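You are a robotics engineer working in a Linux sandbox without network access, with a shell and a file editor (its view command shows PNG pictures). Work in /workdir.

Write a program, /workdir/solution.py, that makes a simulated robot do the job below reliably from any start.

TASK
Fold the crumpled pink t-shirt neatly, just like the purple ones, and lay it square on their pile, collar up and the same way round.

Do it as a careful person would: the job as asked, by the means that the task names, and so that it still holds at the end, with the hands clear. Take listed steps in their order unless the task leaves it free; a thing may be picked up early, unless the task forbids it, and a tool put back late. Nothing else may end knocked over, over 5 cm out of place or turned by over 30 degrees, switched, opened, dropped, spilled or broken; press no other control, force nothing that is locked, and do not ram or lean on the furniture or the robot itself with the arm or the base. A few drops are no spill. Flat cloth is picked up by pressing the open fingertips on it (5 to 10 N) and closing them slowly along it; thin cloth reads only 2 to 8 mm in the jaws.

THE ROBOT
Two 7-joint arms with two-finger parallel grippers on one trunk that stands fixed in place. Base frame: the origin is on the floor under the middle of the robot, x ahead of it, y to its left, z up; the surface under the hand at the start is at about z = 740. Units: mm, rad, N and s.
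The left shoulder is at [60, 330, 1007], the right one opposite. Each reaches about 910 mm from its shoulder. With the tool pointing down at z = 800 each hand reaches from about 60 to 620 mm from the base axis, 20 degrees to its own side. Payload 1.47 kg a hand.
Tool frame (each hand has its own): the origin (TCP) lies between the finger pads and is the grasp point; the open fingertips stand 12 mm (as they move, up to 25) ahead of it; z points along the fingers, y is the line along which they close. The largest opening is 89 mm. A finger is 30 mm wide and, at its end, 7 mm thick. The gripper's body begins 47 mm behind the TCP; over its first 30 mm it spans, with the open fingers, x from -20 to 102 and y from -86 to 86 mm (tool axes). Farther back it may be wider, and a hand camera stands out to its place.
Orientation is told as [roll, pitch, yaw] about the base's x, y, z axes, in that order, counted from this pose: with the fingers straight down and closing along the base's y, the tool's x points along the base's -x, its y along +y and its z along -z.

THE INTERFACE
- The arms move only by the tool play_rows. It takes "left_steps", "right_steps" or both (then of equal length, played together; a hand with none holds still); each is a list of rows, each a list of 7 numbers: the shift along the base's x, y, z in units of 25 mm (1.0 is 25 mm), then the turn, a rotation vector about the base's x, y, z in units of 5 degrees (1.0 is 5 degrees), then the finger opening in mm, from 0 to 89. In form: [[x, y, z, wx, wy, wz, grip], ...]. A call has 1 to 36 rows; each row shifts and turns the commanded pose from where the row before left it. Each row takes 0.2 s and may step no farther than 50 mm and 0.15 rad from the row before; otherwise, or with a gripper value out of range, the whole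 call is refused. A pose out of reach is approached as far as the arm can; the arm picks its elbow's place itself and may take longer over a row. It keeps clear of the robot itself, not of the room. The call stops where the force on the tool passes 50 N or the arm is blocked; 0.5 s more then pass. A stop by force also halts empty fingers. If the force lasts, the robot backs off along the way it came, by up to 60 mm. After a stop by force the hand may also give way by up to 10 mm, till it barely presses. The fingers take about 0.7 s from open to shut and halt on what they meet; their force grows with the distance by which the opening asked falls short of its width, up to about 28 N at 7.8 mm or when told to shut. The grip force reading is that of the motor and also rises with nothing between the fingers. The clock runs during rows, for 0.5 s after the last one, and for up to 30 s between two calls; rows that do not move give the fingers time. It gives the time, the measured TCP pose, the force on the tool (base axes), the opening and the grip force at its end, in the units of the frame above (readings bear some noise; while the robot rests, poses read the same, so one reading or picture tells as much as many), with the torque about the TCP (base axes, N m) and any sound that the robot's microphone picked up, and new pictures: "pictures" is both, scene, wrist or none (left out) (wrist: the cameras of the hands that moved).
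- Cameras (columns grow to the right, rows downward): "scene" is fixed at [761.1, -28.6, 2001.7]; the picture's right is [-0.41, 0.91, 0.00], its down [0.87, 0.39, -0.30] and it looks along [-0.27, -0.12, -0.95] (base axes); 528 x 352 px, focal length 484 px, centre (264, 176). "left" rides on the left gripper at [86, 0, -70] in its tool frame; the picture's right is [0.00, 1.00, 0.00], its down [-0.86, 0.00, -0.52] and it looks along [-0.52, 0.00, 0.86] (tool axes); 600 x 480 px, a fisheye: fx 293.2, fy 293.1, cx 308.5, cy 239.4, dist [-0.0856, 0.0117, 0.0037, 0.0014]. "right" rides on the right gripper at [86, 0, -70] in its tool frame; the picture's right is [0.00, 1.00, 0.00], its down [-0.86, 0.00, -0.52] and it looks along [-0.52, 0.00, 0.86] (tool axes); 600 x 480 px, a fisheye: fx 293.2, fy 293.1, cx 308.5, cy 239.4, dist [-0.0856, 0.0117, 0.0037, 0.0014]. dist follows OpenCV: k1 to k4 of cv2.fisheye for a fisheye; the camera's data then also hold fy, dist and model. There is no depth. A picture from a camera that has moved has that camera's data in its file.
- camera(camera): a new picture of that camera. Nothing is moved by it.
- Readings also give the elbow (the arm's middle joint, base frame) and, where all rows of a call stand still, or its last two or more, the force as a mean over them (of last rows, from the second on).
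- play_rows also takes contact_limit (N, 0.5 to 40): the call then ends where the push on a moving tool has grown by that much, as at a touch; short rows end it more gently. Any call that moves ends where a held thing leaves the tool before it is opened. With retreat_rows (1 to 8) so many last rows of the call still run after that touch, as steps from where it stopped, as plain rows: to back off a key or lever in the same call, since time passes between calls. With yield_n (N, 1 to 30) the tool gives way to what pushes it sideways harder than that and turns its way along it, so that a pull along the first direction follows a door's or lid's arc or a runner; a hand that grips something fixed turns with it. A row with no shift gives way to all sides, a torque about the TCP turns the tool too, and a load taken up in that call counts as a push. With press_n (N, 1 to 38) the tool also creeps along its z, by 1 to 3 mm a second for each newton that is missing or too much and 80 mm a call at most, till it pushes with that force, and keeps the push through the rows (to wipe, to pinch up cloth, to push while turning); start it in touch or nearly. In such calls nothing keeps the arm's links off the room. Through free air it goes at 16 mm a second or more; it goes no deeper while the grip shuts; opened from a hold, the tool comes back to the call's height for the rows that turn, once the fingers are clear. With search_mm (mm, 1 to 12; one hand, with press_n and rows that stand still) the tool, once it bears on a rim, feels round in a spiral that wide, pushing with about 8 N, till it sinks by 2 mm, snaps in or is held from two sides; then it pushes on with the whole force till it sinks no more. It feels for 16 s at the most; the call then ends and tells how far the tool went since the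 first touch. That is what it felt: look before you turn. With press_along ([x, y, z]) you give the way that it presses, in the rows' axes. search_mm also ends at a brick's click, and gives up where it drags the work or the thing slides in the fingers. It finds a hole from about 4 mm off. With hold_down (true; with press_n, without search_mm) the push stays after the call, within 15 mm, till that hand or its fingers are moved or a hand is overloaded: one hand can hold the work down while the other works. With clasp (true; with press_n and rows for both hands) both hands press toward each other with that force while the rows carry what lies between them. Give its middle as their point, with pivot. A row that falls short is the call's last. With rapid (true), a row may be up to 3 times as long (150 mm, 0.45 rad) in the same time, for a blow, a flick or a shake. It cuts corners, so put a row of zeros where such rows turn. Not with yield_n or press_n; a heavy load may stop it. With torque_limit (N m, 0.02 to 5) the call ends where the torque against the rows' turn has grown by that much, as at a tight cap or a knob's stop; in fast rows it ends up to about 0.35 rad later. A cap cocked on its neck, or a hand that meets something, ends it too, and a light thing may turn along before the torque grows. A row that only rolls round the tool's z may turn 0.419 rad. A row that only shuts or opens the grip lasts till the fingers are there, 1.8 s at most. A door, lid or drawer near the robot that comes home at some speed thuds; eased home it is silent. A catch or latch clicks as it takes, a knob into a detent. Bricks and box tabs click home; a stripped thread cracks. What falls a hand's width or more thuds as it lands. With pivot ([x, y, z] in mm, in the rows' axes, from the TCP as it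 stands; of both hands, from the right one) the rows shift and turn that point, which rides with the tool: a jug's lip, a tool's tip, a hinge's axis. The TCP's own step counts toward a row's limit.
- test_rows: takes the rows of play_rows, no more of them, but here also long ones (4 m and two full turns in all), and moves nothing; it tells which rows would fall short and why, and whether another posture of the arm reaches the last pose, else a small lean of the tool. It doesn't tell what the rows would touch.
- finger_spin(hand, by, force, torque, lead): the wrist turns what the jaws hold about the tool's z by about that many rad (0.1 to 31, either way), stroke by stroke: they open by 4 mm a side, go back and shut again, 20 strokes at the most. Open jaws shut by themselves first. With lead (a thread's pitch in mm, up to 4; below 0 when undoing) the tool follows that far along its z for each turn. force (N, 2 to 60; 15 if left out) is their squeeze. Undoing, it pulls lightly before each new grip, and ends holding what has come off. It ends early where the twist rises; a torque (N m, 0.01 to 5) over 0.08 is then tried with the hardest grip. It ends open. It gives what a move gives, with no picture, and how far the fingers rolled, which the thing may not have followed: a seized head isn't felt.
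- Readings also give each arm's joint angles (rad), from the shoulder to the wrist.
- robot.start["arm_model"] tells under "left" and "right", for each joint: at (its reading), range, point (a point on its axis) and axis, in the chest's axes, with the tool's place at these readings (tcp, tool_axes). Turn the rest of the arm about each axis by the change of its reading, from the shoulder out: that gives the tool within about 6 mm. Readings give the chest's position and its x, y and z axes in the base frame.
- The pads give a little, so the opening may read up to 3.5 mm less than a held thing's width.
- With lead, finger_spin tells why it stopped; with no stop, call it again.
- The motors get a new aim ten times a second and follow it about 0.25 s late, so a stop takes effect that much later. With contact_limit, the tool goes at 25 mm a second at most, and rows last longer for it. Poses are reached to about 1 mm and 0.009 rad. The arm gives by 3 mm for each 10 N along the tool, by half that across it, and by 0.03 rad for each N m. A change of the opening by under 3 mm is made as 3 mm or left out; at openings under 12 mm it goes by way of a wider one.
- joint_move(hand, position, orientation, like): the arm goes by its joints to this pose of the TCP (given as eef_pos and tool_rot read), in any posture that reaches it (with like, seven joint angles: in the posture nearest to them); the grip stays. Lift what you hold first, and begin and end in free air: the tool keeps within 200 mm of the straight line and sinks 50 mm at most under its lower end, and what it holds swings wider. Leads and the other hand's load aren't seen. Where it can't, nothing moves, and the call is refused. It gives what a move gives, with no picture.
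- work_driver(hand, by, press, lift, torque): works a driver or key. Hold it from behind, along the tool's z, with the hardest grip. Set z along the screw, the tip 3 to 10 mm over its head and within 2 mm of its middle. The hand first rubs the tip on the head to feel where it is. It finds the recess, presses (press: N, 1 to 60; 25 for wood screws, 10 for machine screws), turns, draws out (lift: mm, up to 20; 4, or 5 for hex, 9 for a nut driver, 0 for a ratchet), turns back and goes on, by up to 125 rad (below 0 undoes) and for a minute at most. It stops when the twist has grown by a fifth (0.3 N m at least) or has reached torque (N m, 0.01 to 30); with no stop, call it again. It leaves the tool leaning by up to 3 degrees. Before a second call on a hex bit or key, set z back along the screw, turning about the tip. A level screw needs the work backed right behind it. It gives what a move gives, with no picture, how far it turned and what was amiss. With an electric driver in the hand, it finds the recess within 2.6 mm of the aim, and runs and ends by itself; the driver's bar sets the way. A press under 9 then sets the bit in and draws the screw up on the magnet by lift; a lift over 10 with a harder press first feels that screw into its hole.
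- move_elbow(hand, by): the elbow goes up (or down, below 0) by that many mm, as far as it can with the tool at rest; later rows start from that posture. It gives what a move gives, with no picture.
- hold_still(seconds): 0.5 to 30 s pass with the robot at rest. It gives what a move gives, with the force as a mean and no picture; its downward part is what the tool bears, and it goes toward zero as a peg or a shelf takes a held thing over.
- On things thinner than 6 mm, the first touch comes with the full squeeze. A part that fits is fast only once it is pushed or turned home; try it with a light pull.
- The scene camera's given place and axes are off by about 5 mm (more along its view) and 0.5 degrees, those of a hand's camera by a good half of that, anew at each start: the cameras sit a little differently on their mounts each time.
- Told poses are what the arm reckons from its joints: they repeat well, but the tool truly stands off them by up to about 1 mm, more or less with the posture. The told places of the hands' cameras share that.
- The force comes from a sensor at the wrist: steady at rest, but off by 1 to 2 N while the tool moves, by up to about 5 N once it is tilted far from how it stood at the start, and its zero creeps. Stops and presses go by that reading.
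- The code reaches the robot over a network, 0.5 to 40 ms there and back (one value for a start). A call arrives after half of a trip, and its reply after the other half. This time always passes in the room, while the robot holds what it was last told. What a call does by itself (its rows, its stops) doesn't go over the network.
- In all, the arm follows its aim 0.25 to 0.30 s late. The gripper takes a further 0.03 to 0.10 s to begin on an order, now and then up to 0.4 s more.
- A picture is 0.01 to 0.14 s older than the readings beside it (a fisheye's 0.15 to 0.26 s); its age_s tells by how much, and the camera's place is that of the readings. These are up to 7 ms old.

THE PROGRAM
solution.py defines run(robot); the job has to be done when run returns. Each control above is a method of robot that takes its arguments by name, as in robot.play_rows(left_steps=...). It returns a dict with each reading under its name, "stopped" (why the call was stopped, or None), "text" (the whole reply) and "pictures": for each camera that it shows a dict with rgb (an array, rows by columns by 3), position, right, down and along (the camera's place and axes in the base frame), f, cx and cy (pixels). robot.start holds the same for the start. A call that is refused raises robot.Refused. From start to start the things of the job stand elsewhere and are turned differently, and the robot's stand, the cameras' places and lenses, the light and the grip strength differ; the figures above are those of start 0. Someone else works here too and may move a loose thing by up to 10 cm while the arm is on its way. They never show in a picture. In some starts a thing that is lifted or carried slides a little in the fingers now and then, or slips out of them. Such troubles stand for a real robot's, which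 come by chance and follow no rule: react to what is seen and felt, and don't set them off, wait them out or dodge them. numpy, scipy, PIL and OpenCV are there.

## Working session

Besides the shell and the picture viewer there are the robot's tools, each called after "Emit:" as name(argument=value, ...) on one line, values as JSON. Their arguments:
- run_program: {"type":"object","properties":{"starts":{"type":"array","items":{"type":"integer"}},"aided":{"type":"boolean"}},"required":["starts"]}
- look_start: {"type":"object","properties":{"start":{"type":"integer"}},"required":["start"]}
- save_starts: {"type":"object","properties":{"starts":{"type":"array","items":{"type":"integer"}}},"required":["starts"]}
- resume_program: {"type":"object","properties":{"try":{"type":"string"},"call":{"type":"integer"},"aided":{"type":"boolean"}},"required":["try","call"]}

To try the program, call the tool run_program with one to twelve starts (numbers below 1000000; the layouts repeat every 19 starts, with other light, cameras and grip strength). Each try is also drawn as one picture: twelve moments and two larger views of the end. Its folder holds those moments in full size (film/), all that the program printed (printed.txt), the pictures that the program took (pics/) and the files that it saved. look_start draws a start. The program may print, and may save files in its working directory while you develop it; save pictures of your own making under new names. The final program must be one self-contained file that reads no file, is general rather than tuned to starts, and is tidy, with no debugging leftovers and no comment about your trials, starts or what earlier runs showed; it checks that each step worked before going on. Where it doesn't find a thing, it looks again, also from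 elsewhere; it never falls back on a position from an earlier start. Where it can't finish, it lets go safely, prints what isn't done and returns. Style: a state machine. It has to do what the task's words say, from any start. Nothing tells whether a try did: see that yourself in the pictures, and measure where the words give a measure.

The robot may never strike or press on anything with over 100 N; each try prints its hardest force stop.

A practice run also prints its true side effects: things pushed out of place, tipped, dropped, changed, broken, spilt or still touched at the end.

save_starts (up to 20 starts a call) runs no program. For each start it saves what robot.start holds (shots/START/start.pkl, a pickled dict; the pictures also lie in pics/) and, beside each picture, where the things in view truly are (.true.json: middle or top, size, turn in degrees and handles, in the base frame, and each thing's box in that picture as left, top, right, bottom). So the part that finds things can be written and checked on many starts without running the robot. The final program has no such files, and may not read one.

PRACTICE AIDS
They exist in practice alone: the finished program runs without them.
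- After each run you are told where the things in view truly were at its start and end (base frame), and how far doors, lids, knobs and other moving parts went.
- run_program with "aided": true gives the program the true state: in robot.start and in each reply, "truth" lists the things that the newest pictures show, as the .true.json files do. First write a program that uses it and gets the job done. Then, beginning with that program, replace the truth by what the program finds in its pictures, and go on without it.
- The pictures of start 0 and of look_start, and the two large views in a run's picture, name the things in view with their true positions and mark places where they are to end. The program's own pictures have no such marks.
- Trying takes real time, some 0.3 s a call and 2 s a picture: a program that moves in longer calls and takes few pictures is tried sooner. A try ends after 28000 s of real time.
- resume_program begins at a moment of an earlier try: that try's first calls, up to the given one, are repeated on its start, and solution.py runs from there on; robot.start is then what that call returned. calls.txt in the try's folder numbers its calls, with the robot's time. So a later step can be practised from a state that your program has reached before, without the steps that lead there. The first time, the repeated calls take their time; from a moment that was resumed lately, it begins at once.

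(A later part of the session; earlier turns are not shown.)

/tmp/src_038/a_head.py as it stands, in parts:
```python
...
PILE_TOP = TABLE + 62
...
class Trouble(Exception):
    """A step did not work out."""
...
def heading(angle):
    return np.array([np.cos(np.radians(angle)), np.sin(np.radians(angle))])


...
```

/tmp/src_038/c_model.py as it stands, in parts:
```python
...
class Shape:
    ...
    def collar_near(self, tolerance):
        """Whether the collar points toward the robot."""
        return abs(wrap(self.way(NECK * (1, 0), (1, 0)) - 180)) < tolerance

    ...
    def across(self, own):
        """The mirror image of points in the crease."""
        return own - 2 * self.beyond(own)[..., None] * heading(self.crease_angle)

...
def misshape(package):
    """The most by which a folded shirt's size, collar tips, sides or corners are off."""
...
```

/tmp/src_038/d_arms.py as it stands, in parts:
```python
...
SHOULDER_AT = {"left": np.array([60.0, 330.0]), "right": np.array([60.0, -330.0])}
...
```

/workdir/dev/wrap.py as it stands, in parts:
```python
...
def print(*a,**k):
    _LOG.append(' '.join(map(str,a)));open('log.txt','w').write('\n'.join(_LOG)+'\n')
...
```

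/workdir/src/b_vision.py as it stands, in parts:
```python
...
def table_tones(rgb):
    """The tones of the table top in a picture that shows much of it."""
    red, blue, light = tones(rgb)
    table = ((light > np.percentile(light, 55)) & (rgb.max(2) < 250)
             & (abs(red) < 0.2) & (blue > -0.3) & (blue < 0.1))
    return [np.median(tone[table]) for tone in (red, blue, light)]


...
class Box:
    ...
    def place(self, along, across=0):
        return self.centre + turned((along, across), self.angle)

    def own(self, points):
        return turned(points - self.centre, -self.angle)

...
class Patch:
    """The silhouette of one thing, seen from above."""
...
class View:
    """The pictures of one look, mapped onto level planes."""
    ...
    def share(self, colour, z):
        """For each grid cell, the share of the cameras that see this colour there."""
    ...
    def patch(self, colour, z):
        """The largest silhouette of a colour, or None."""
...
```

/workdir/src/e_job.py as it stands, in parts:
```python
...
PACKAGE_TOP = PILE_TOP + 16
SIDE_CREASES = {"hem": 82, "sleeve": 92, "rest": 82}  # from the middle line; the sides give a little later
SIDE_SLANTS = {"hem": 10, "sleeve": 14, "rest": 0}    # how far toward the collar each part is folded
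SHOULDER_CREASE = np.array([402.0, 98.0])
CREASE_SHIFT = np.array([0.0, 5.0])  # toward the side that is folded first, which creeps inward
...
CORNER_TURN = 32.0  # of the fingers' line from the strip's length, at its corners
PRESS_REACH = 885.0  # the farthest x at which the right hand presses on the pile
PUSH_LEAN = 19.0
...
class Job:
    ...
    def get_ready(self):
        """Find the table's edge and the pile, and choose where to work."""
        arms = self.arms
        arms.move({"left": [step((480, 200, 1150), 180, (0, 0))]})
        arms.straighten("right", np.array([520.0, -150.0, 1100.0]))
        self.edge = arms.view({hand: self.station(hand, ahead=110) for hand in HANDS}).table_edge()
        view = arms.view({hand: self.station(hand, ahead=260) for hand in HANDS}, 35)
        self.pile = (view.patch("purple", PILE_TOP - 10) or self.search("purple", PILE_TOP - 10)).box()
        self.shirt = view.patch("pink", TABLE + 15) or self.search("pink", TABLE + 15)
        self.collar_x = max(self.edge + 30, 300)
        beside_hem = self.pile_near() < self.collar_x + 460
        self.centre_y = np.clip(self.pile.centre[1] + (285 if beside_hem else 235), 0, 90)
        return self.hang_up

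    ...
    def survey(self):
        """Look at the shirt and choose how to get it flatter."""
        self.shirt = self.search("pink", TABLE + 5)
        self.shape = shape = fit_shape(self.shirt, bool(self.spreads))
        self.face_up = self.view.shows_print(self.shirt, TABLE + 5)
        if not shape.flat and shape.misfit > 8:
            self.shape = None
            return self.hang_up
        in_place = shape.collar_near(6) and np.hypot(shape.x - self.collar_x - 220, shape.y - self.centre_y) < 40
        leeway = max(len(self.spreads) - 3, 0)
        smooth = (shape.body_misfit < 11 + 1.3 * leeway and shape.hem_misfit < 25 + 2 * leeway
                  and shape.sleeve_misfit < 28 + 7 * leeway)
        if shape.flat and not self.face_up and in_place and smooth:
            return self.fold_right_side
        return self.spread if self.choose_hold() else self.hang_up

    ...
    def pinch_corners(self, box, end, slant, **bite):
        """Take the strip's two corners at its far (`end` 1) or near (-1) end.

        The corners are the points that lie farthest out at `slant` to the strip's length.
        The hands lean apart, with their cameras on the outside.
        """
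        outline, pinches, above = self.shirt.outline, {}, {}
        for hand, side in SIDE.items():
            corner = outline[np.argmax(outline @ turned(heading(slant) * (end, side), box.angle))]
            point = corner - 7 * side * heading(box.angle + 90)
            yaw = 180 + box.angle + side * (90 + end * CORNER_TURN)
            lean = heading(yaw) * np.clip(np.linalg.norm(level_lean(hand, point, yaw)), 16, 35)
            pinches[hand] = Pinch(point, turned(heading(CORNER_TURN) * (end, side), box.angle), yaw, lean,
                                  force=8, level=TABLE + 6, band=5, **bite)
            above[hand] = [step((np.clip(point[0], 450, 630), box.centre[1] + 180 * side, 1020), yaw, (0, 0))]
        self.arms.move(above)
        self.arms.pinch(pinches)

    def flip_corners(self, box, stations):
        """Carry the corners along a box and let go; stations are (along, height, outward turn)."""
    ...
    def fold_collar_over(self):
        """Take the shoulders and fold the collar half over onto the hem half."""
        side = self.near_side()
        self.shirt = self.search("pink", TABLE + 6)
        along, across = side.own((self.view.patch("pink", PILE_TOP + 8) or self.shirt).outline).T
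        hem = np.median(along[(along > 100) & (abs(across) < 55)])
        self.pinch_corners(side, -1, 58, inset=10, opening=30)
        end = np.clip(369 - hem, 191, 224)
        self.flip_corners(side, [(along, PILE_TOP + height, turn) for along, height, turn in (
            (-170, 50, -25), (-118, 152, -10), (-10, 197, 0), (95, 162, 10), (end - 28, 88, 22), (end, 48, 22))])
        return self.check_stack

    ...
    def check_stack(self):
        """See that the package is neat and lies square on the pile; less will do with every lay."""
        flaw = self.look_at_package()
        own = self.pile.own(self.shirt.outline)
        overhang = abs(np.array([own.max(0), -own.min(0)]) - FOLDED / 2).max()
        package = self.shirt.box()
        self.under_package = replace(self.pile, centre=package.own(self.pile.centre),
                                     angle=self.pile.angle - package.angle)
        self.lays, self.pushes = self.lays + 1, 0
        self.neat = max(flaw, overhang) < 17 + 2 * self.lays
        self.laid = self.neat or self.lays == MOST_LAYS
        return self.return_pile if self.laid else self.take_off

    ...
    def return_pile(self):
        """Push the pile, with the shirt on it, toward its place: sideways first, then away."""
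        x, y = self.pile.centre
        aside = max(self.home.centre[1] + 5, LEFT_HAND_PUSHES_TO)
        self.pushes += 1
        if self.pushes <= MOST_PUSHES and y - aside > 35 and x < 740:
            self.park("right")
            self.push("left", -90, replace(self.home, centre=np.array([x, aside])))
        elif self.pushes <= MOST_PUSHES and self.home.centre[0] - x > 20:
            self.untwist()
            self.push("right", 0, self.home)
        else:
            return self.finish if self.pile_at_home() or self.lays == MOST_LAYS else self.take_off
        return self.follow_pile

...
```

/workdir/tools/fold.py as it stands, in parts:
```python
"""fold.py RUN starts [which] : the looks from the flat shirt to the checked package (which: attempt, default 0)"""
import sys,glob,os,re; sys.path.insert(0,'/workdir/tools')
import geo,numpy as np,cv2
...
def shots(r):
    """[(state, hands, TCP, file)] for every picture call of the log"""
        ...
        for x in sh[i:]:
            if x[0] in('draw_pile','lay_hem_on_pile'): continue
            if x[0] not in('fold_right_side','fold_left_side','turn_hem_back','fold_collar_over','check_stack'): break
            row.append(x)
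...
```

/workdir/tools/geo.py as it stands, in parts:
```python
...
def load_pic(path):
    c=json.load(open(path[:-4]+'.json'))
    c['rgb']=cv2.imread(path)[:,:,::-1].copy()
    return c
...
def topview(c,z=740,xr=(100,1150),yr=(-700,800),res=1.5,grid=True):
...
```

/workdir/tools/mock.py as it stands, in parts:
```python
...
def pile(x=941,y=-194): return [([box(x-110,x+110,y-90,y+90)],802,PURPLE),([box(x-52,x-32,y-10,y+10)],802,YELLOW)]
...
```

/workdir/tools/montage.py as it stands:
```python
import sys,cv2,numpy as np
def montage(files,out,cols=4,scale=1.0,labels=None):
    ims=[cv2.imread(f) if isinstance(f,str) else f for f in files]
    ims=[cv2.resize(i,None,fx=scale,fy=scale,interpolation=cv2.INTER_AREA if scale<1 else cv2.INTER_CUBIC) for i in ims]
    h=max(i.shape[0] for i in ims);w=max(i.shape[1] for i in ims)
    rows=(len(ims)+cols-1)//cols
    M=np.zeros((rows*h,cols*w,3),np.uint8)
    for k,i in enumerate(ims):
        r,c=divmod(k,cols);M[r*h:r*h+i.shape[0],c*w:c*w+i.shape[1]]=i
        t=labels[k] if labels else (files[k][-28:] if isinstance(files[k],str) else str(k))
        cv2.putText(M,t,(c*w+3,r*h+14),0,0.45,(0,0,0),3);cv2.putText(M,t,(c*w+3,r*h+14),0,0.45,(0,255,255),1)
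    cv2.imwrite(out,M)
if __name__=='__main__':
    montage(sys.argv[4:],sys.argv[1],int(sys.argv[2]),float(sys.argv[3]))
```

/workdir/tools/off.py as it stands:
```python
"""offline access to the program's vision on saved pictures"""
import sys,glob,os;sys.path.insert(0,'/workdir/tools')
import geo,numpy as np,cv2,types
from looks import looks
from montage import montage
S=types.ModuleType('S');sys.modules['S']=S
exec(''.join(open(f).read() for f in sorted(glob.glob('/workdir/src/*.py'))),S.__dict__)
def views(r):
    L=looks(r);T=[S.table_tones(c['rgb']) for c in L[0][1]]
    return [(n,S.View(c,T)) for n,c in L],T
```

View /workdir/view/m.png

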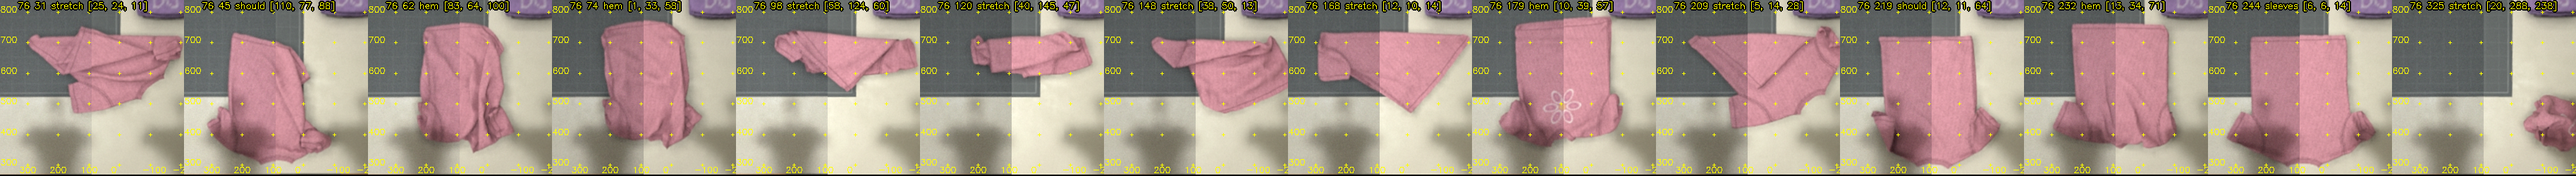

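```bash
cd /workdir; cat > /tmp/mis.py <<'E'
import sys;sys.path.insert(0,'/workdir/tools')
from off import *
from fold import shots
import pickle
P=[]
for run in sorted(glob.glob('/workdir/runs/03[689]_start*')):
    sh=shots(run);T={}
    for f in sh[0][2]: T['left' if 'left' in f else 'right']=S.table_tones(geo.load_pic(f)['rgb'])
    def V(F): return S.View([geo.load_pic(f) for f in F],[T['left' if 'left' in f else 'right'] for f in F])
    first=True
    for i in range(1,len(sh)):
        st,k,F=sh[i]
        if st=='check_stack' or st=='draw_pile' and first and run.endswith(('59','80')) and sh[i+1][0]!='draw_pile':
            z=S.PACKAGE_TOP if st=='check_stack' else S.PILE_TOP-6
            q=V(F).patch('pink' if st=='check_stack' else 'purple',z);x,y=q.box().centre
            P.append((run[-11:].replace('_start','s')+f' {k}',q.outline,q.area,geo.topview(geo.load_pic(F[-1]),z=z,xr=(x-140,x+140),yr=(y-125,y+125),res=1.35)[:206,:184]))
pickle.dump(P,open('/tmp/packs.pkl','wb'))
E
python /tmp/mis.py; cat > /tmp/mis2.py <<'E'
import sys;sys.path.insert(0,'/workdir/tools')
from off import *
import pickle
P=pickle.load(open('/tmp/packs.pkl','rb'));R=[]
for name,outline,area,im in P:
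    p=S.Patch.__new__(S.Patch);p.outline=outline;p.area=area
    box=p.box();along,across=box.own(outline).T
    tips=[across[np.argmax(np.where(s*across>0,along,0))]-s*51 for s in(1,-1)]
    body=(along>18-box.length/2)&(along<70)
    sides=across[body&(across>0)],-across[body&(across<0)],-along[(along<0)&(abs(across)<70)]
    out=[s.max()-np.median(s) for s in sides];ptp=[np.ptp(s) for s in sides]
    R.append((S.misshape(p),name,im))
    print(name,f'old {S.misshape(p):.0f} size {box.length-228:.0f} {box.width-188:.0f} collar {np.mean(tips):.0f} gap {tips[0]-tips[1]:.0f} out',np.round(out),'ptp',np.round(ptp),f'fill {area/box.length/box.width:.3f}')
R.sort(key=lambda r:r[0])
montage([r[2] for r in R],'/workdir/view/m.png',10,1,[f'{r[1][2:6]} {r[0]:.0f}' for r in R])
E
python /tmp/mis2.py
```

```text
036s39 147 old 15 size -9 2 collar -11 gap -8 out [5. 2. 2.] ptp [9. 8. 3.] fill 0.881
036s45 153 old 16 size -8 16 collar 0 gap -6 out [6. 2. 2.] ptp [10. 11.  4.] fill 0.877
036s47 146 old 8 size -8 4 collar -2 gap 0 out [2. 2. 2.] ptp [8. 8. 2.] fill 0.917
036s48 169 old 15 size -15 5 collar -5 gap 2 out [3. 2. 3.] ptp [11.  3.  8.] fill 0.910
036s49 148 old 53 size -19 27 collar -10 gap -30 out [11.  5.  2.] ptp [38. 24. 20.] fill 0.826
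036s49 355 old 31 size -16 20 collar -6 gap -12 out [10.  2.  4.] ptp [22. 12. 14.] fill 0.857
036s50 194 old 16 size 0 16 collar -3 gap -14 out [2. 2. 4.] ptp [10. 12.  8.] fill 0.875
036s51 188 old 50 size -18 4 collar 10 gap -80 out [3. 4. 4.] ptp [14. 10. 16.] fill 0.885
036s52 148 old 36 size -20 8 collar 4 gap -64 out [3. 3. 2.] ptp [13.  6.  5.] fill 0.907
036s52 306 old 55 size -3 11 collar -6 gap -45 out [ 2. 19.  2.] ptp [12. 42.  8.] fill 0.784
036s53 163 old 27 size -10 27 collar -18 gap -10 out [4. 3. 3.] ptp [14. 11.  8.] fill 0.879
036s54 160 old 18 size -6 18 collar -3 gap -30 out [3. 3. 2.] ptp [8. 9. 5.] fill 0.894
036s56 170 old 12 size -6 4 collar -10 gap 4 out [0. 4. 0.] ptp [4. 8. 4.] fill 0.920
038s59 201 old 18 size -2 1 collar 4 gap -3 out [3. 3. 4.] ptp [13.  8.  8.] fill 0.896
038s59 219 old 18 size 3 -4 collar -8 gap -19 out [3. 4. 1.] ptp [ 8. 15.  3.] fill 0.876
038s60 232 old 24 size -6 -24 collar -12 gap -13 out [2. 2. 4.] ptp [5. 5. 6.] fill 0.893
038s61 219 old 13 size -4 13 collar -2 gap -10 out [6. 2. 2.] ptp [9. 8. 4.] fill 0.894
038s62 155 old 20 size -7 15 collar -0 gap -40 out [3. 4. 1.] ptp [17. 12.  4.] fill 0.885
038s62 310 old 15 size 4 -6 collar -10 gap -10 out [4. 2. 1.] ptp [9. 7. 3.] fill 0.913
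038s65 216 old 21 size 10 -4 collar 9 gap -24 out [8. 3. 2.] ptp [11. 18.  4.] fill 0.856
038s65 373 old 14 size -4 6 collar -6 gap -2 out [4. 2. 2.] ptp [12. 10.  4.] fill 0.894
038s68 217 old 26 size 2 26 collar -7 gap -7 out [9. 4. 4.] ptp [20.  7. 13.] fill 0.859
038s68 381 old 14 size 3 5 collar -8 gap -6 out [4. 2. 2.] ptp [12.  6.  3.] fill 0.901
038s70 161 old 20 size 2 12 collar -12 gap -4 out [7. 4. 2.] ptp [14.  8.  4.] fill 0.886
038s70 323 old 13 size -0 -6 collar -8 gap -6 out [3. 2. 3.] ptp [10.  4.  4.] fill 0.898
038s71 206 old 28 size 2 14 collar -17 gap -4 out [2. 2. 2.] ptp [26. 14.  6.] fill 0.871
038s72 162 old 16 size 6 -1 collar -9 gap -4 out [2. 3. 2.] ptp [13.  7.  4.] fill 0.898
038s73 155 old 15 size 14 -2 collar -1 gap -8 out [2. 3. 1.] ptp [ 6. 12.  4.] fill 0.900
038s73 341 old 21 size -3 16 collar -9 gap -6 out [7. 2. 5.] ptp [18.  4.  6.] fill 0.873
038s74 238 old 17 size -2 -0 collar 6 gap -10 out [9. 2. 2.] ptp [12. 11.  5.] fill 0.889
039s76 307 old 20 size 0 0 collar -11 gap -6 out [4. 0. 2.] ptp [20.  4.  4.] fill 0.904
039s77 144 old 28 size 0 4 collar -6 gap -20 out [4. 2. 4.] ptp [20. 12.  6.] fill 0.871
039s77 329 old 28 size 6 16 collar -13 gap -10 out [8. 2. 0.] ptp [26.  4.  6.] fill 0.870
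039s78 201 old 29 size 9 -1 collar 0 gap -25 out [4. 3. 2.] ptp [ 9. 22.  3.] fill 0.859
039s78 366 old 15 size 10 6 collar 8 gap -14 out [4. 2. 2.] ptp [10.  4.  8.] fill 0.894
039s79 167 old 20 size -1 3 collar -13 gap -14 out [5. 2. 1.] ptp [24.  5.  3.] fill 0.889
039s79 371 old 16 size -7 0 collar -8 gap -6 out [3. 2. 2.] ptp [12. 14.  6.] fill 0.889
039s80 124 old 17 size -2 5 collar -7 gap -12 out [5. 1. 3.] ptp [14. 12.  7.] fill 0.893
039s80 143 old 19 size 9 0 collar 10 gap -10 out [3. 6. 2.] ptp [11. 15.  3.] fill 0.861
039s81 163 old 32 size 32 4 collar -4 gap -16 out [2. 2. 2.] ptp [ 6. 10.  8.] fill 0.884
039s81 380 old 10 size 9 2 collar 4 gap -8 out [3. 4. 2.] ptp [6. 7. 7.] fill 0.896
039s82 160 old 17 size 0 -2 collar -1 gap -8 out [2. 4. 0.] ptp [12. 10.  4.] fill 0.906
039s83 188 old 25 size 14 -2 collar -11 gap -28 out [0. 2. 4.] ptp [6. 6. 6.] fill 0.898
039s83 396 old 28 size -3 13 collar 7 gap -8 out [ 2. 12.  2.] ptp [ 9. 20.  3.] fill 0.863
039s84 169 old 9 size -6 6 collar -9 gap 0 out [2. 4. 0.] ptp [8. 6. 2.] fill 0.903
039s85 199 old 18 size 3 10 collar -2 gap -12 out [3. 5. 1.] ptp [13. 18.  3.] fill 0.876
039s86 170 old 20 size 10 10 collar -11 gap 0 out [4. 4. 2.] ptp [16. 16.  6.] fill 0.888
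039s86 362 old 28 size 11 6 collar -15 gap -12 out [9. 2. 2.] ptp [25.  4.  6.] fill 0.881
039s87 225 old 28 size 6 6 collar -6 gap -10 out [0. 4. 2.] ptp [16. 24.  6.] fill 0.862
```

View /workdir/view/m.png

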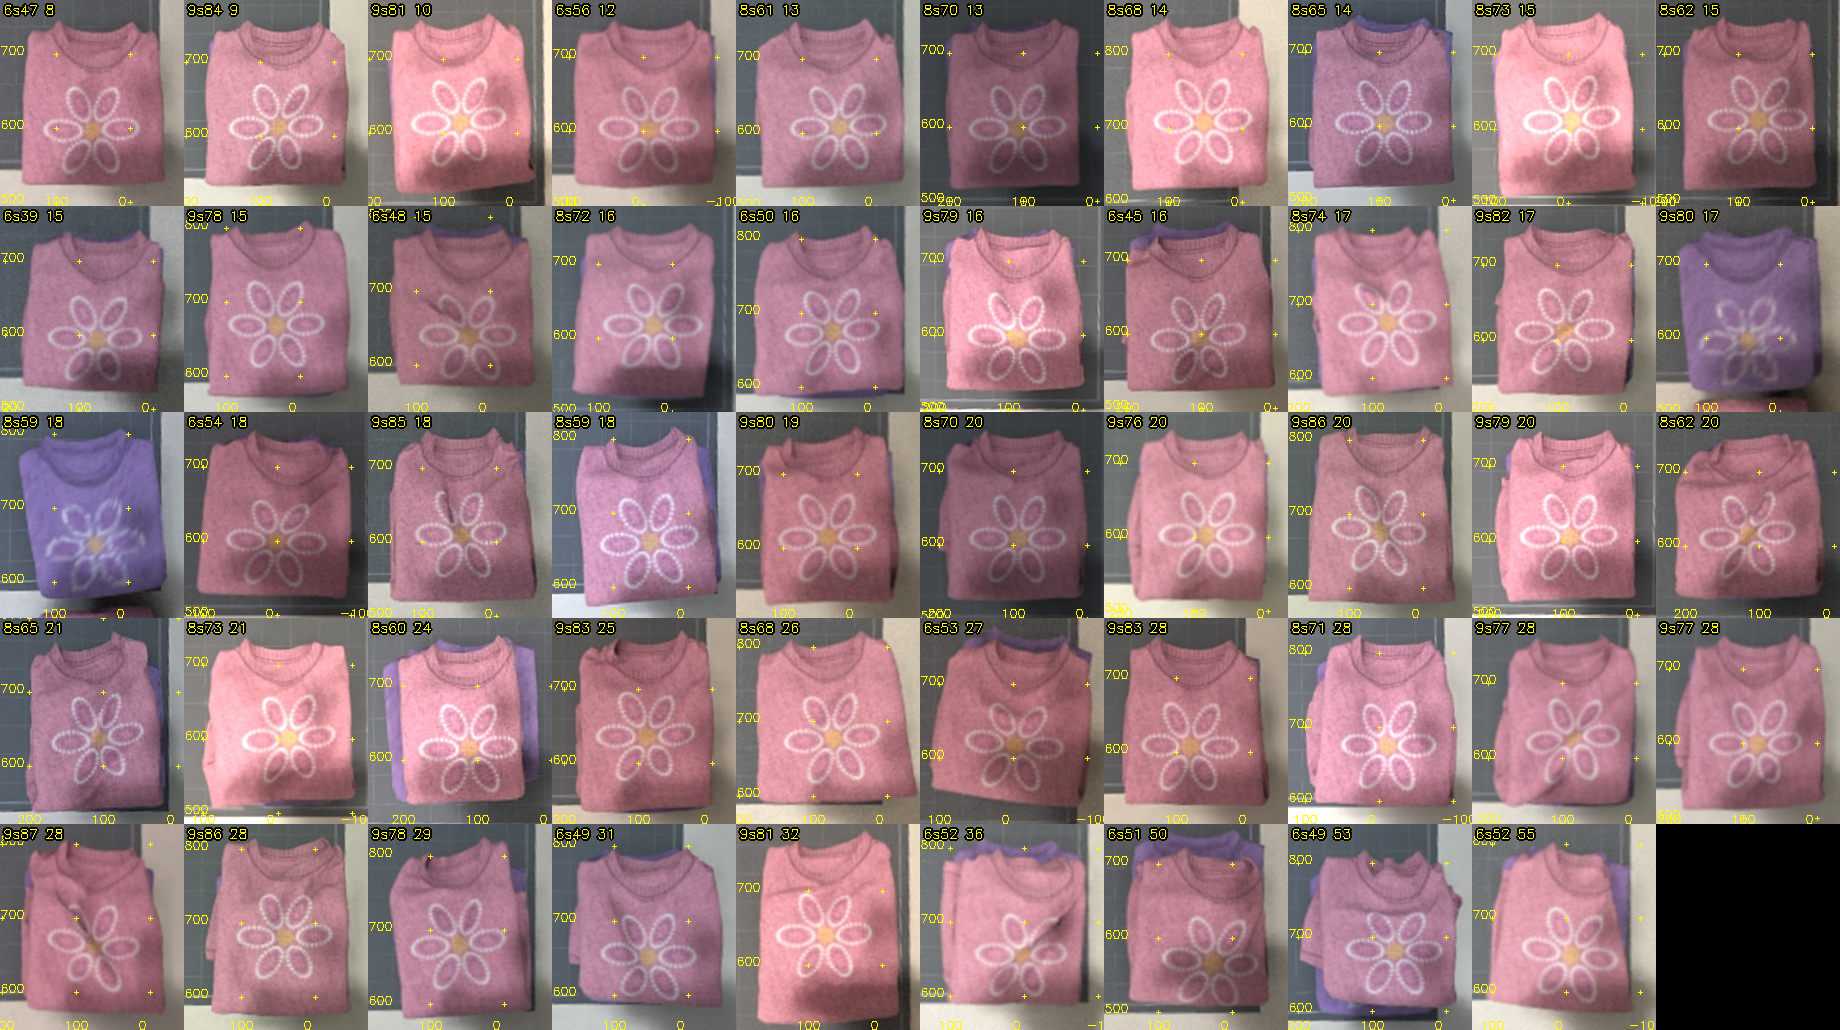

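View /workdir/runs/039_start84/film.png

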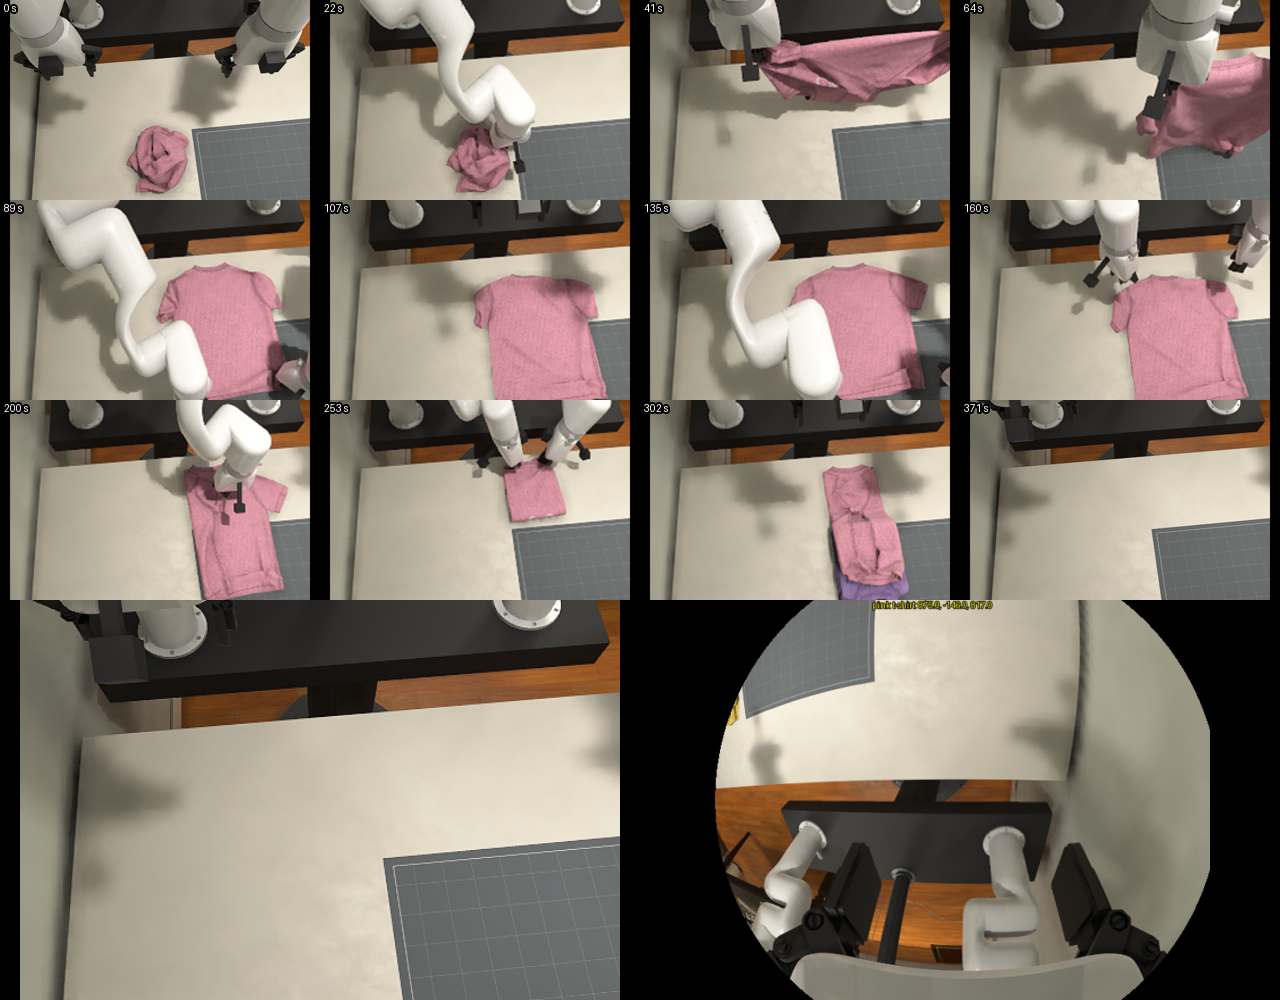

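```bash
cd /workdir; ls runs/039_start84 runs/039_start84/film; cat start0/pics/000_scene.json | head -c 1500; ls shots | head; cat shots/0/pics/*scene*.true.json | head -c 3000
```

```text
runs/039_start84:
calls.txt
film
film.png
log.txt
pics
printed.txt
solution.py

runs/039_start84/film:
00_0s.png
01_22s.png
02_41s.png
03_64s.png
04_89s.png
05_107s.png
06_135s.png
07_160s.png
08_200s.png
09_253s.png
10_302s.png
11_371s.png
{"position": [761.1, -28.6, 2001.7], "right": [-0.407, 0.9134, 0.0], "down": [0.8713, 0.3882, -0.3003], "along": [-0.2743, -0.1222, -0.9539], "f": 483.6, "cx": 264.0, "cy": 176.0, "age_s": 0.02}0
1
10
11
12
13
14
15
16
17
{"time_s": 0.0, "things": [{"name": "pink t-shirt", "centre": [659.0, -185.0, 772.0], "corners": [[566.0, -152.0, 742.0], [625.0, -280.0, 743.0], [748.0, -216.0, 789.0], [655.0, -82.0, 742.0]], "top_z": 851.0, "own_corners": [[641.0, -232.0, 741.0], [646.0, -167.0, 741.0], [645.0, -100.0, 741.0], [695.0, -251.0, 741.0]], "lies_open": 0.19, "neck": [658.0, -142.0, 779.0], "box": [177, 225, 261, 294]}]}
```

```bash
cd /workdir; for r in 039_start78 039_start79 039_start80 039_start81 039_start82 039_start84 039_start85 038_start59 038_start61 038_start62 038_start65 038_start68 038_start70 038_start72 038_start74; do echo "$r first $(grep -m1 '^    P' runs/$r/log.txt | cut -c7-120)"; echo "      last $(sed -n '/== return_pile/,$p' runs/$r/log.txt | grep '^    P' | tail -1 | cut -c7-120) | $(grep '^    T' runs/$r/log.txt | tail -1 | sed 's/.*neck/neck/')"; done
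```

```text
039_start78 first [([941.0, -194.0, 792.0], -90.0), ([947.0, -200.0, 771.0], -89.0), ([950.0, -196.0, 750.0], -91.0)]
      last [([936.0, -187.0, 792.0], -91.0), ([939.0, -194.0, 771.0], -90.0), ([943.0, -191.0, 750.0], -90.0)] | neck [1057.0, -181.0, 792.0] open 0.29 top 843.0 corners [[838, -102, 827], [845, -284, 822], [1058, -278, 796], [1056, -101, 807]]
039_start79 first [([841.0, -194.0, 792.0], -90.0), ([847.0, -200.0, 771.0], -89.0), ([850.0, -196.0, 750.0], -91.0)]
      last [([845.0, -184.0, 792.0], -93.0), ([848.0, -192.0, 771.0], -92.0), ([851.0, -191.0, 750.0], -91.0)] | neck [942.0, -201.0, 804.0] open 0.25 top 844.0 corners [[740, -105, 817], [743, -286, 810], [938, -269, 818], [941, -121, 815]]
039_start80 first [([891.0, -194.0, 792.0], -90.0), ([897.0, -200.0, 771.0], -89.0), ([900.0, -196.0, 750.0], -91.0)]
      last [([879.0, -183.0, 792.0], -91.0), ([891.0, -198.0, 771.0], -90.0), ([893.0, -196.0, 750.0], -90.0)] | neck [988.0, -189.0, 804.0] open 0.27 top 842.0 corners [[769, -276, 814], [987, -273, 811], [984, -118, 814], [772, -107, 825]]
039_start81 first [([841.0, -193.0, 792.0], -90.0), ([847.0, -199.0, 771.0], -89.0), ([850.0, -195.0, 750.0], -91.0)]
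      last [([834.0, -185.0, 792.0], -90.0), ([838.0, -193.0, 771.0], -90.0), ([841.0, -191.0, 750.0], -90.0)] | neck [948.0, -196.0, 809.0] open 0.29 top 847.0 corners [[729, -111, 812], [741, -298, 814], [951, -273, 807], [944, -111, 807]]
039_start82 first [([891.0, -143.0, 792.0], -90.0), ([897.0, -149.0, 771.0], -89.0), ([900.0, -145.0, 750.0], -91.0)]
      last [([884.0, -139.0, 792.0], -91.0), ([888.0, -145.0, 771.0], -90.0), ([891.0, -143.0, 750.0], -91.0)] | neck [992.0, -142.0, 805.0] open 0.26 top 844.0 corners [[779, -219, 806], [991, -221, 812], [985, -57, 807], [783, -46, 818]]
039_start84 first [([891.0, -143.0, 792.0], -90.0), ([897.0, -149.0, 771.0], -89.0), ([900.0, -145.0, 750.0], -91.0)]
      last [([885.0, -139.0, 792.0], -91.0), ([890.0, -147.0, 771.0], -90.0), ([894.0, -145.0, 750.0], -90.0)] | neck [987.0, -156.0, 805.0] open 0.27 top 841.0 corners [[787, -52, 826], [788, -239, 816], [982, -226, 815], [987, -67, 809]]
039_start85 first [([891.0, -193.0, 792.0], -90.0), ([897.0, -199.0, 771.0], -89.0), ([900.0, -195.0, 750.0], -91.0)]
      last [([888.0, -188.0, 792.0], -92.0), ([892.0, -194.0, 771.0], -91.0), ([895.0, -192.0, 750.0], -90.0)] | neck [996.0, -195.0, 804.0] open 0.29 top 839.0 corners [[785, -92, 823], [776, -287, 809], [989, -262, 821], [986, -118, 814]]
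038_start59 first [([941.0, -193.0, 792.0], -90.0), ([947.0, -199.0, 771.0], -89.0), ([950.0, -195.0, 750.0], -91.0)]
      last [([938.0, -189.0, 792.0], -91.0), ([942.0, -196.0, 771.0], -91.0), ([945.0, -193.0, 750.0], -91.0)] | neck [1037.0, -197.0, 804.0] open 0.26 top 842.0 corners [[830, -266, 808], [1044, -262, 805], [1044, -117, 824], [836, -93, 823]]
038_start61 first [([891.0, -194.0, 792.0], -90.0), ([897.0, -200.0, 771.0], -89.0), ([900.0, -196.0, 750.0], -91.0)]
      last [([890.0, -192.0, 771.0], -91.0), ([893.0, -190.0, 750.0], -91.0)] | neck [992.0, -198.0, 805.0] open 0.29 top 841.0 corners [[782, -90, 815], [781, -285, 805], [976, -280, 811], [970, -99, 822]]
038_start62 first [([841.0, -194.0, 792.0], -90.0), ([847.0, -200.0, 771.0], -89.0), ([850.0, -196.0, 750.0], -91.0)]
      last [([839.0, -187.0, 792.0], -93.0), ([843.0, -196.0, 771.0], -92.0), ([846.0, -195.0, 750.0], -92.0)] | neck [951.0, -207.0, 804.0] open 0.27 top 849.0 corners [[735, -111, 830], [737, -284, 814], [956, -274, 809], [947, -127, 816]]
038_start65 first [([891.0, -144.0, 792.0], -90.0), ([897.0, -150.0, 771.0], -89.0), ([900.0, -146.0, 750.0], -91.0)]
      last [([880.0, -118.0, 792.0], -95.0), ([894.0, -137.0, 750.0], -94.0)] | neck [982.0, -152.0, 804.0] open 0.28 top 842.0 corners [[772, -49, 823], [774, -238, 808], [976, -230, 806], [985, -57, 812]]
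038_start68 first [([941.0, -143.0, 792.0], -90.0), ([947.0, -149.0, 771.0], -89.0), ([950.0, -145.0, 750.0], -91.0)]
      last [([927.0, -135.0, 792.0], -91.0), ([929.0, -142.0, 771.0], -90.0), ([933.0, -139.0, 750.0], -90.0)] | neck [1040.0, -139.0, 804.0] open 0.29 top 839.0 corners [[819, -53, 823], [823, -226, 817], [1042, -214, 810], [1031, -50, 810]]
038_start70 first [([841.0, -193.0, 792.0], -90.0), ([847.0, -199.0, 771.0], -89.0), ([850.0, -195.0, 750.0], -91.0)]
      last [([839.0, -182.0, 792.0], -92.0), ([841.0, -190.0, 771.0], -92.0), ([843.0, -188.0, 750.0], -91.0)] | neck [931.0, -202.0, 804.0] open 0.26 top 842.0 corners [[721, -267, 822], [926, -284, 807], [932, -114, 810], [731, -96, 820]]
038_start72 first [([841.0, -243.0, 792.0], -90.0), ([847.0, -249.0, 771.0], -89.0), ([850.0, -245.0, 750.0], -91.0)]
      last [([830.0, -235.0, 792.0], -92.0), ([834.0, -243.0, 771.0], -92.0), ([837.0, -242.0, 750.0], -92.0)] | neck [950.0, -258.0, 796.0] open 0.27 top 845.0 corners [[734, -319, 830], [945, -331, 811], [950, -165, 810], [744, -146, 822]]
038_start74 first [([941.0, -143.0, 792.0], -90.0), ([947.0, -149.0, 771.0], -89.0), ([950.0, -145.0, 750.0], -91.0)]
      last [([927.0, -134.0, 792.0], -91.0), ([931.0, -142.0, 771.0], -91.0), ([934.0, -141.0, 750.0], -91.0)] | neck [1041.0, -141.0, 804.0] open 0.27 top 847.0 corners [[824, -63, 812], [830, -238, 821], [1047, -215, 813], [1042, -62, 809]]
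```

```bash
cd /workdir; cp -r src /tmp/src_039; python - <<'E'
p='src/e_job.py';s=open(p).read()
def rep(a,b,n=1):
    global s
    assert s.count(a)==n,(a,s.count(a))
    s=s.replace(a,b)
rep('''SIDE_CREASES = {"hem": 82,''','''SIDE_CREASES = {"hem": 80,''')
rep("SHOULDER_CREASE = np.array([402.0, 98.0])","SHOULDER_CREASE = np.array([402.0, 102.0])")
rep('''PRESS_REACH = 885.0 ''','''CORNER_REACH = 838.0  # from the shoulder; farther out the hand would lean its camera onto the table
PRESS_REACH = 885.0 ''')
rep('''        self.centre_y = np.clip(self.pile.centre[1] + (285 if beside_hem else 235), 0, 90)
''','''        leftmost = np.interp(self.collar_x, (300, 345), (90, 70))  # the right hand has to reach the hem
        self.centre_y = np.clip(self.pile.centre[1] + (285 if beside_hem else 235), 0, leftmost)
''')
rep('''        in_place = shape.collar_near(6) and np.hypot(shape.x - self.collar_x - 220, shape.y - self.centre_y) < 40
''','''        in_place = (shape.collar_near(6) and -30 < shape.x - self.collar_x - 220 < 16
                    and -30 < shape.y - self.centre_y < 20)
''')
rep('''            point = corner - 7 * side * heading(box.angle + 90)
''','''            point = corner - 7 * side * heading(box.angle + 90)
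            if np.linalg.norm(point - SHOULDER_AT[hand]) > CORNER_REACH:
                raise Trouble("a corner lies out of reach")
''')
rep('''        self.pinch_corners(side, -1, 58, inset=10, opening=30)
        end = np.clip(369 - hem, 191, 224)
        self.flip_corners(side, [(along, PILE_TOP + height, turn) for along, height, turn in (''',
'''        edges = across[(along > 30) & (along < 130)]
        over_hem = replace(side, centre=side.place(0, np.clip((edges.min() + edges.max()) / 2 + 2, -10, 10)))
        self.pinch_corners(side, -1, 58, inset=10, opening=30)
        end = np.clip(369 - hem, 191, 218)
        self.flip_corners(over_hem, [(along, PILE_TOP + height, turn) for along, height, turn in (''')
rep("self.neat = max(flaw, overhang) < 17 + 2 * self.lays","self.neat = max(flaw, overhang) < min(20 + self.lays, 24)")
open(p,'w').write(s)
E
grep -n -A14 "def fold_collar_over" src/e_job.py
```

```text
452:    def fold_collar_over(self):
453-        """Take the shoulders and fold the collar half over onto the hem half."""
454-        side = self.near_side()
455-        self.shirt = self.search("pink", TABLE + 6)
456-        along, across = side.own((self.view.patch("pink", PILE_TOP + 8) or self.shirt).outline).T
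457-        hem = np.median(along[(along > 100) & (abs(across) < 55)])
458-        edges = across[(along > 30) & (along < 130)]
459-        over_hem = replace(side, centre=side.place(0, np.clip((edges.min() + edges.max()) / 2 + 2, -10, 10)))
460-        self.pinch_corners(side, -1, 58, inset=10, opening=30)
461-        end = np.clip(369 - hem, 191, 218)
462-        self.flip_corners(over_hem, [(along, PILE_TOP + height, turn) for along, height, turn in (
463-            (-170, 50, -25), (-118, 152, -10), (-10, 197, 0), (95, 162, 10), (end - 28, 88, 22), (end, 48, 22))])
464-        return self.check_stack
465-
466-    def look_at_package(self):
```

```bash
cd /workdir; grep -h "Trouble" runs/0[23]*/log.txt | sed -E 's/[0-9]+/N/g' | cut -c1-120 | sort | uniq -c | sort -rn; grep -h "^    !" runs/0[23]*/log.txt | sed -E 's/[0-9.]+/N/g' | cut -c1-110 | sort | uniq -c | sort -rn | head -20
python - <<'E'
import glob,re,numpy as np
n=0
for r in sorted(glob.glob('/workdir/runs/0*/log.txt')):
    L=open(r).read()
    if '== get_ready' not in L: continue
    head=L.split('== stretch')[0]
    T=[np.array(eval(m)) for m in re.findall(r'^    T (\[\[.*?\]\])',head,re.M)]
    pre=L.split('== draw_pile')[0]
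    P=[np.array(eval(m)[0][0]) for m in re.findall(r'^    P (.*)',pre,re.M) if len(eval(m))==3]
    n+=1
    dt=max([np.abs(t-T[0]).max() for t in T[:4]],default=0);dp=max([np.abs(p-P[0]).max() for p in P],default=0)
    if dt>15 or dp>12: print(r.split('/')[-2],dt,dp)
print(n)
E
```

```text
    102 Trouble: a hand did not get to its place
     11 Trouble: the pinch caught no cloth
      5 Trouble: the pile does not come along
      4 Trouble: the shirt is not folded neatly
      4 Trouble: stopped in row N (right hand): the arm was blocked (forearm on something outside); the commanded pose is now th
      3 Trouble: stopped in row N (right hand): the arm was blocked; the commanded pose is now the measured one
      2 Trouble: the cloth slipped from the fingers
      2 Trouble: stopped in row N (right hand): the force on the tool passed its limit at N N (the readings are from after the s
      2 Trouble: stopped in row N (left hand): the force on the tool changed by as much as was asked; the commanded pose now lie
      1 Trouble: stopped in row N: the simulation cannot go on; the commanded pose is now the measured one
      1 Trouble: stopped in row N (right hand): the force on the tool changed by as much as was asked; the commanded pose now li
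     87     ! right hand out of reach, approached as far as the arm can: row N (row N: the arm is stretched; short by 
     44     ! left hand out of reach, approached as far as the arm can: row N (row N: the arm is stretched; short by N
      8     ! the right forearm leant on something, up to N N
020_start0 511 0
020_start1 575 0
020_start10 483 0
020_start16 665 0
020_start2 476 0
020_start3 592 0
020_start4 523 0
020_start5 590 0
020_start6 414 0
020_start7 443 0
020_start8 469 0
020_start9 452 0
021_start10 0 21.0
021_start16 0 21.0
021_start2 0 21.0
021_start3 0 21.0
021_start4 0 21.0
021_start5 0 21.0
021_start9 0 21.0
022_start0 0 21.0
022_start10 0 21.0
022_start14 0 21.0
022_start16 0 21.0
022_start2 0 21.0
022_start3 0 21.0
022_start4 0 21.0
022_start5 0 21.0
031_start21 0 21.0
031_start22 0 21.0
031_start28 0 21.0
031_start31 0 21.0
031_start32 0 27.0
031_start34 0 21.0
031_start37 0 21.0
036_start39 0 21.0
036_start47 0 21.0
036_start48 0 21.0
036_start50 0 21.0
036_start51 0 21.0
036_start52 0 21.0
036_start53 0 26.0
036_start54 0 21.0
036_start56 0 21.0
038_start59 0 21.0
038_start60 0 21.0
038_start61 0 21.0
038_start62 0 21.0
038_start70 0 21.0
038_start71 0 21.0
038_start72 0 21.0
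038_start73 0 21.0
039_start78 0 21.0
039_start79 0 21.0
039_start80 0 21.0
039_start81 0 21.0
039_start84 0 21.0
039_start85 0 21.0
039_start86 0 21.0
84
```

```bash
cd /workdir; cat > /tmp/pur.py <<'E'
import sys;sys.path.insert(0,'/workdir/tools')
from off import *
from fold import shots
for run in sorted(glob.glob('/workdir/runs/03[689]_start*')):
    sh=shots(run);T={}
    for f in sh[0][2]: T['left' if 'left' in f else 'right']=S.table_tones(geo.load_pic(f)['rgb'])
    def V(F): return S.View([geo.load_pic(f) for f in F],[T['left' if 'left' in f else 'right'] for f in F])
    out=''
    for i,(st,k,F) in enumerate(sh):
        if st in('check_stack','follow_pile'):
            m=(V(F).share('purple',S.PILE_TOP)>0.5).astype(np.uint8)
            cs=cv2.findContours(m,cv2.RETR_EXTERNAL,cv2.CHAIN_APPROX_NONE)[0]
            out+=f' {st[0]}{max([cv2.contourArea(c)*4 for c in cs],default=0):.0f}'
        if st=='lay_hem_on_pile' and sh[i-1][0]=='draw_pile':
            a=V(sh[i-1][2]).patch('purple',S.PILE_TOP-6).box();b=V(F).patch('purple',S.PILE_TOP-6).box()
            out+=f' |{np.round(b.centre-a.centre)} {b.angle-a.angle}'
    print(run[-11:],out)
E
python /tmp/pur.py
```

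```text
036_start39  |[-5. -3.] 0.5 c114 f28 f0
036_start45  |[ 0. -1.] 1.0 c1820 f1618 f64
036_start47  |[-3.  0.] 0.0 c0 f0 f0
036_start48  |[-3.  0.] 0.0 c888 f328 f0
036_start49  |[-3. -3.] 0.0 c2582 |[0. 0.] 0.0 c292 f140 f5218
036_start50  |[-3. -2.] -1.5 c636 f636 f2436
036_start51  |[-3.  2.] 0.0 c5038
036_start52  |[1. 1.] 0.0 c2518 |[-0. -0.] -1.0 c1872
036_start53  |[-4. -1.] 0.0 c2334
036_start54  |[ 0. -2.] 0.0 c256 f14 f0
036_start55 
036_start56  |[-4. -0.] -1.0 c86 f0 f0
038_start57 
038_start59  |[-0. -2.] 0.5 c1116 f514 f492
038_start60  |[-11.  -2.] 0.0 c4158
038_start61  |[-3. -1.] 0.0 c0 f0 f0
038_start62  |[ 1. -3.] 1.0 c44 |[ 1. -2.] 0.0 c110 f280 f168
038_start65  |[-1. -4.] 0.0 c720 |[-1. -4.] 1.0 c1242 f2118 f1848
038_start68  |[-2. -1.] 0.0 c0 |[-3. -3.] 0.0 c0 f0 f628
038_start70  |[ 3. -1.] 0.0 c16 |[ 4. -0.] 0.0 c248 f352 f294
038_start71  |[ 0. -1.] 0.0 c228
038_start72  |[ 2. -3.] 0.5 c172 f210 f796
038_start73  |[-1. -2.] 1.5 c112 |[-3. -1.] 0.0 c390 f848
038_start74  |[-1.  0.] 0.0 c162 f248 f752
039_start76  |[ 0. -1.] 0.0 c0
039_start77  |[ 0. -3.] 0.0 c20 |[-0. -2.] 1.0 c50
039_start78  |[-5.  1.] 0.0 c480 |[-4. -0.] 1.0 c0 f0 f1560
039_start79  |[-3.  0.] 0.0 c120 |[-4.  0.] -1.0 c236 f292 f256
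039_start80  |[-2. -1.] 2.5 c388 f558 f476
039_start81  |[-3.  2.] 0.0 c0 |[-4.  2.] -0.5 c132 f416 f308
039_start82  |[-1.  2.] 0.0 c62 f0 f0
039_start83  |[ 0. -3.] -0.5 c0 |[-1. -4.] 1.0 c0
039_start84  |[-1.  1.] 0.0 c30 f38 f0
039_start85  |[-1. -3.] 0.0 c122 f0 f0
039_start86  |[-5.  4.] 1.5 c26 |[-2.  0.] 0.0 c60
039_start87  |[-3. -3.] 0.0 c160
```

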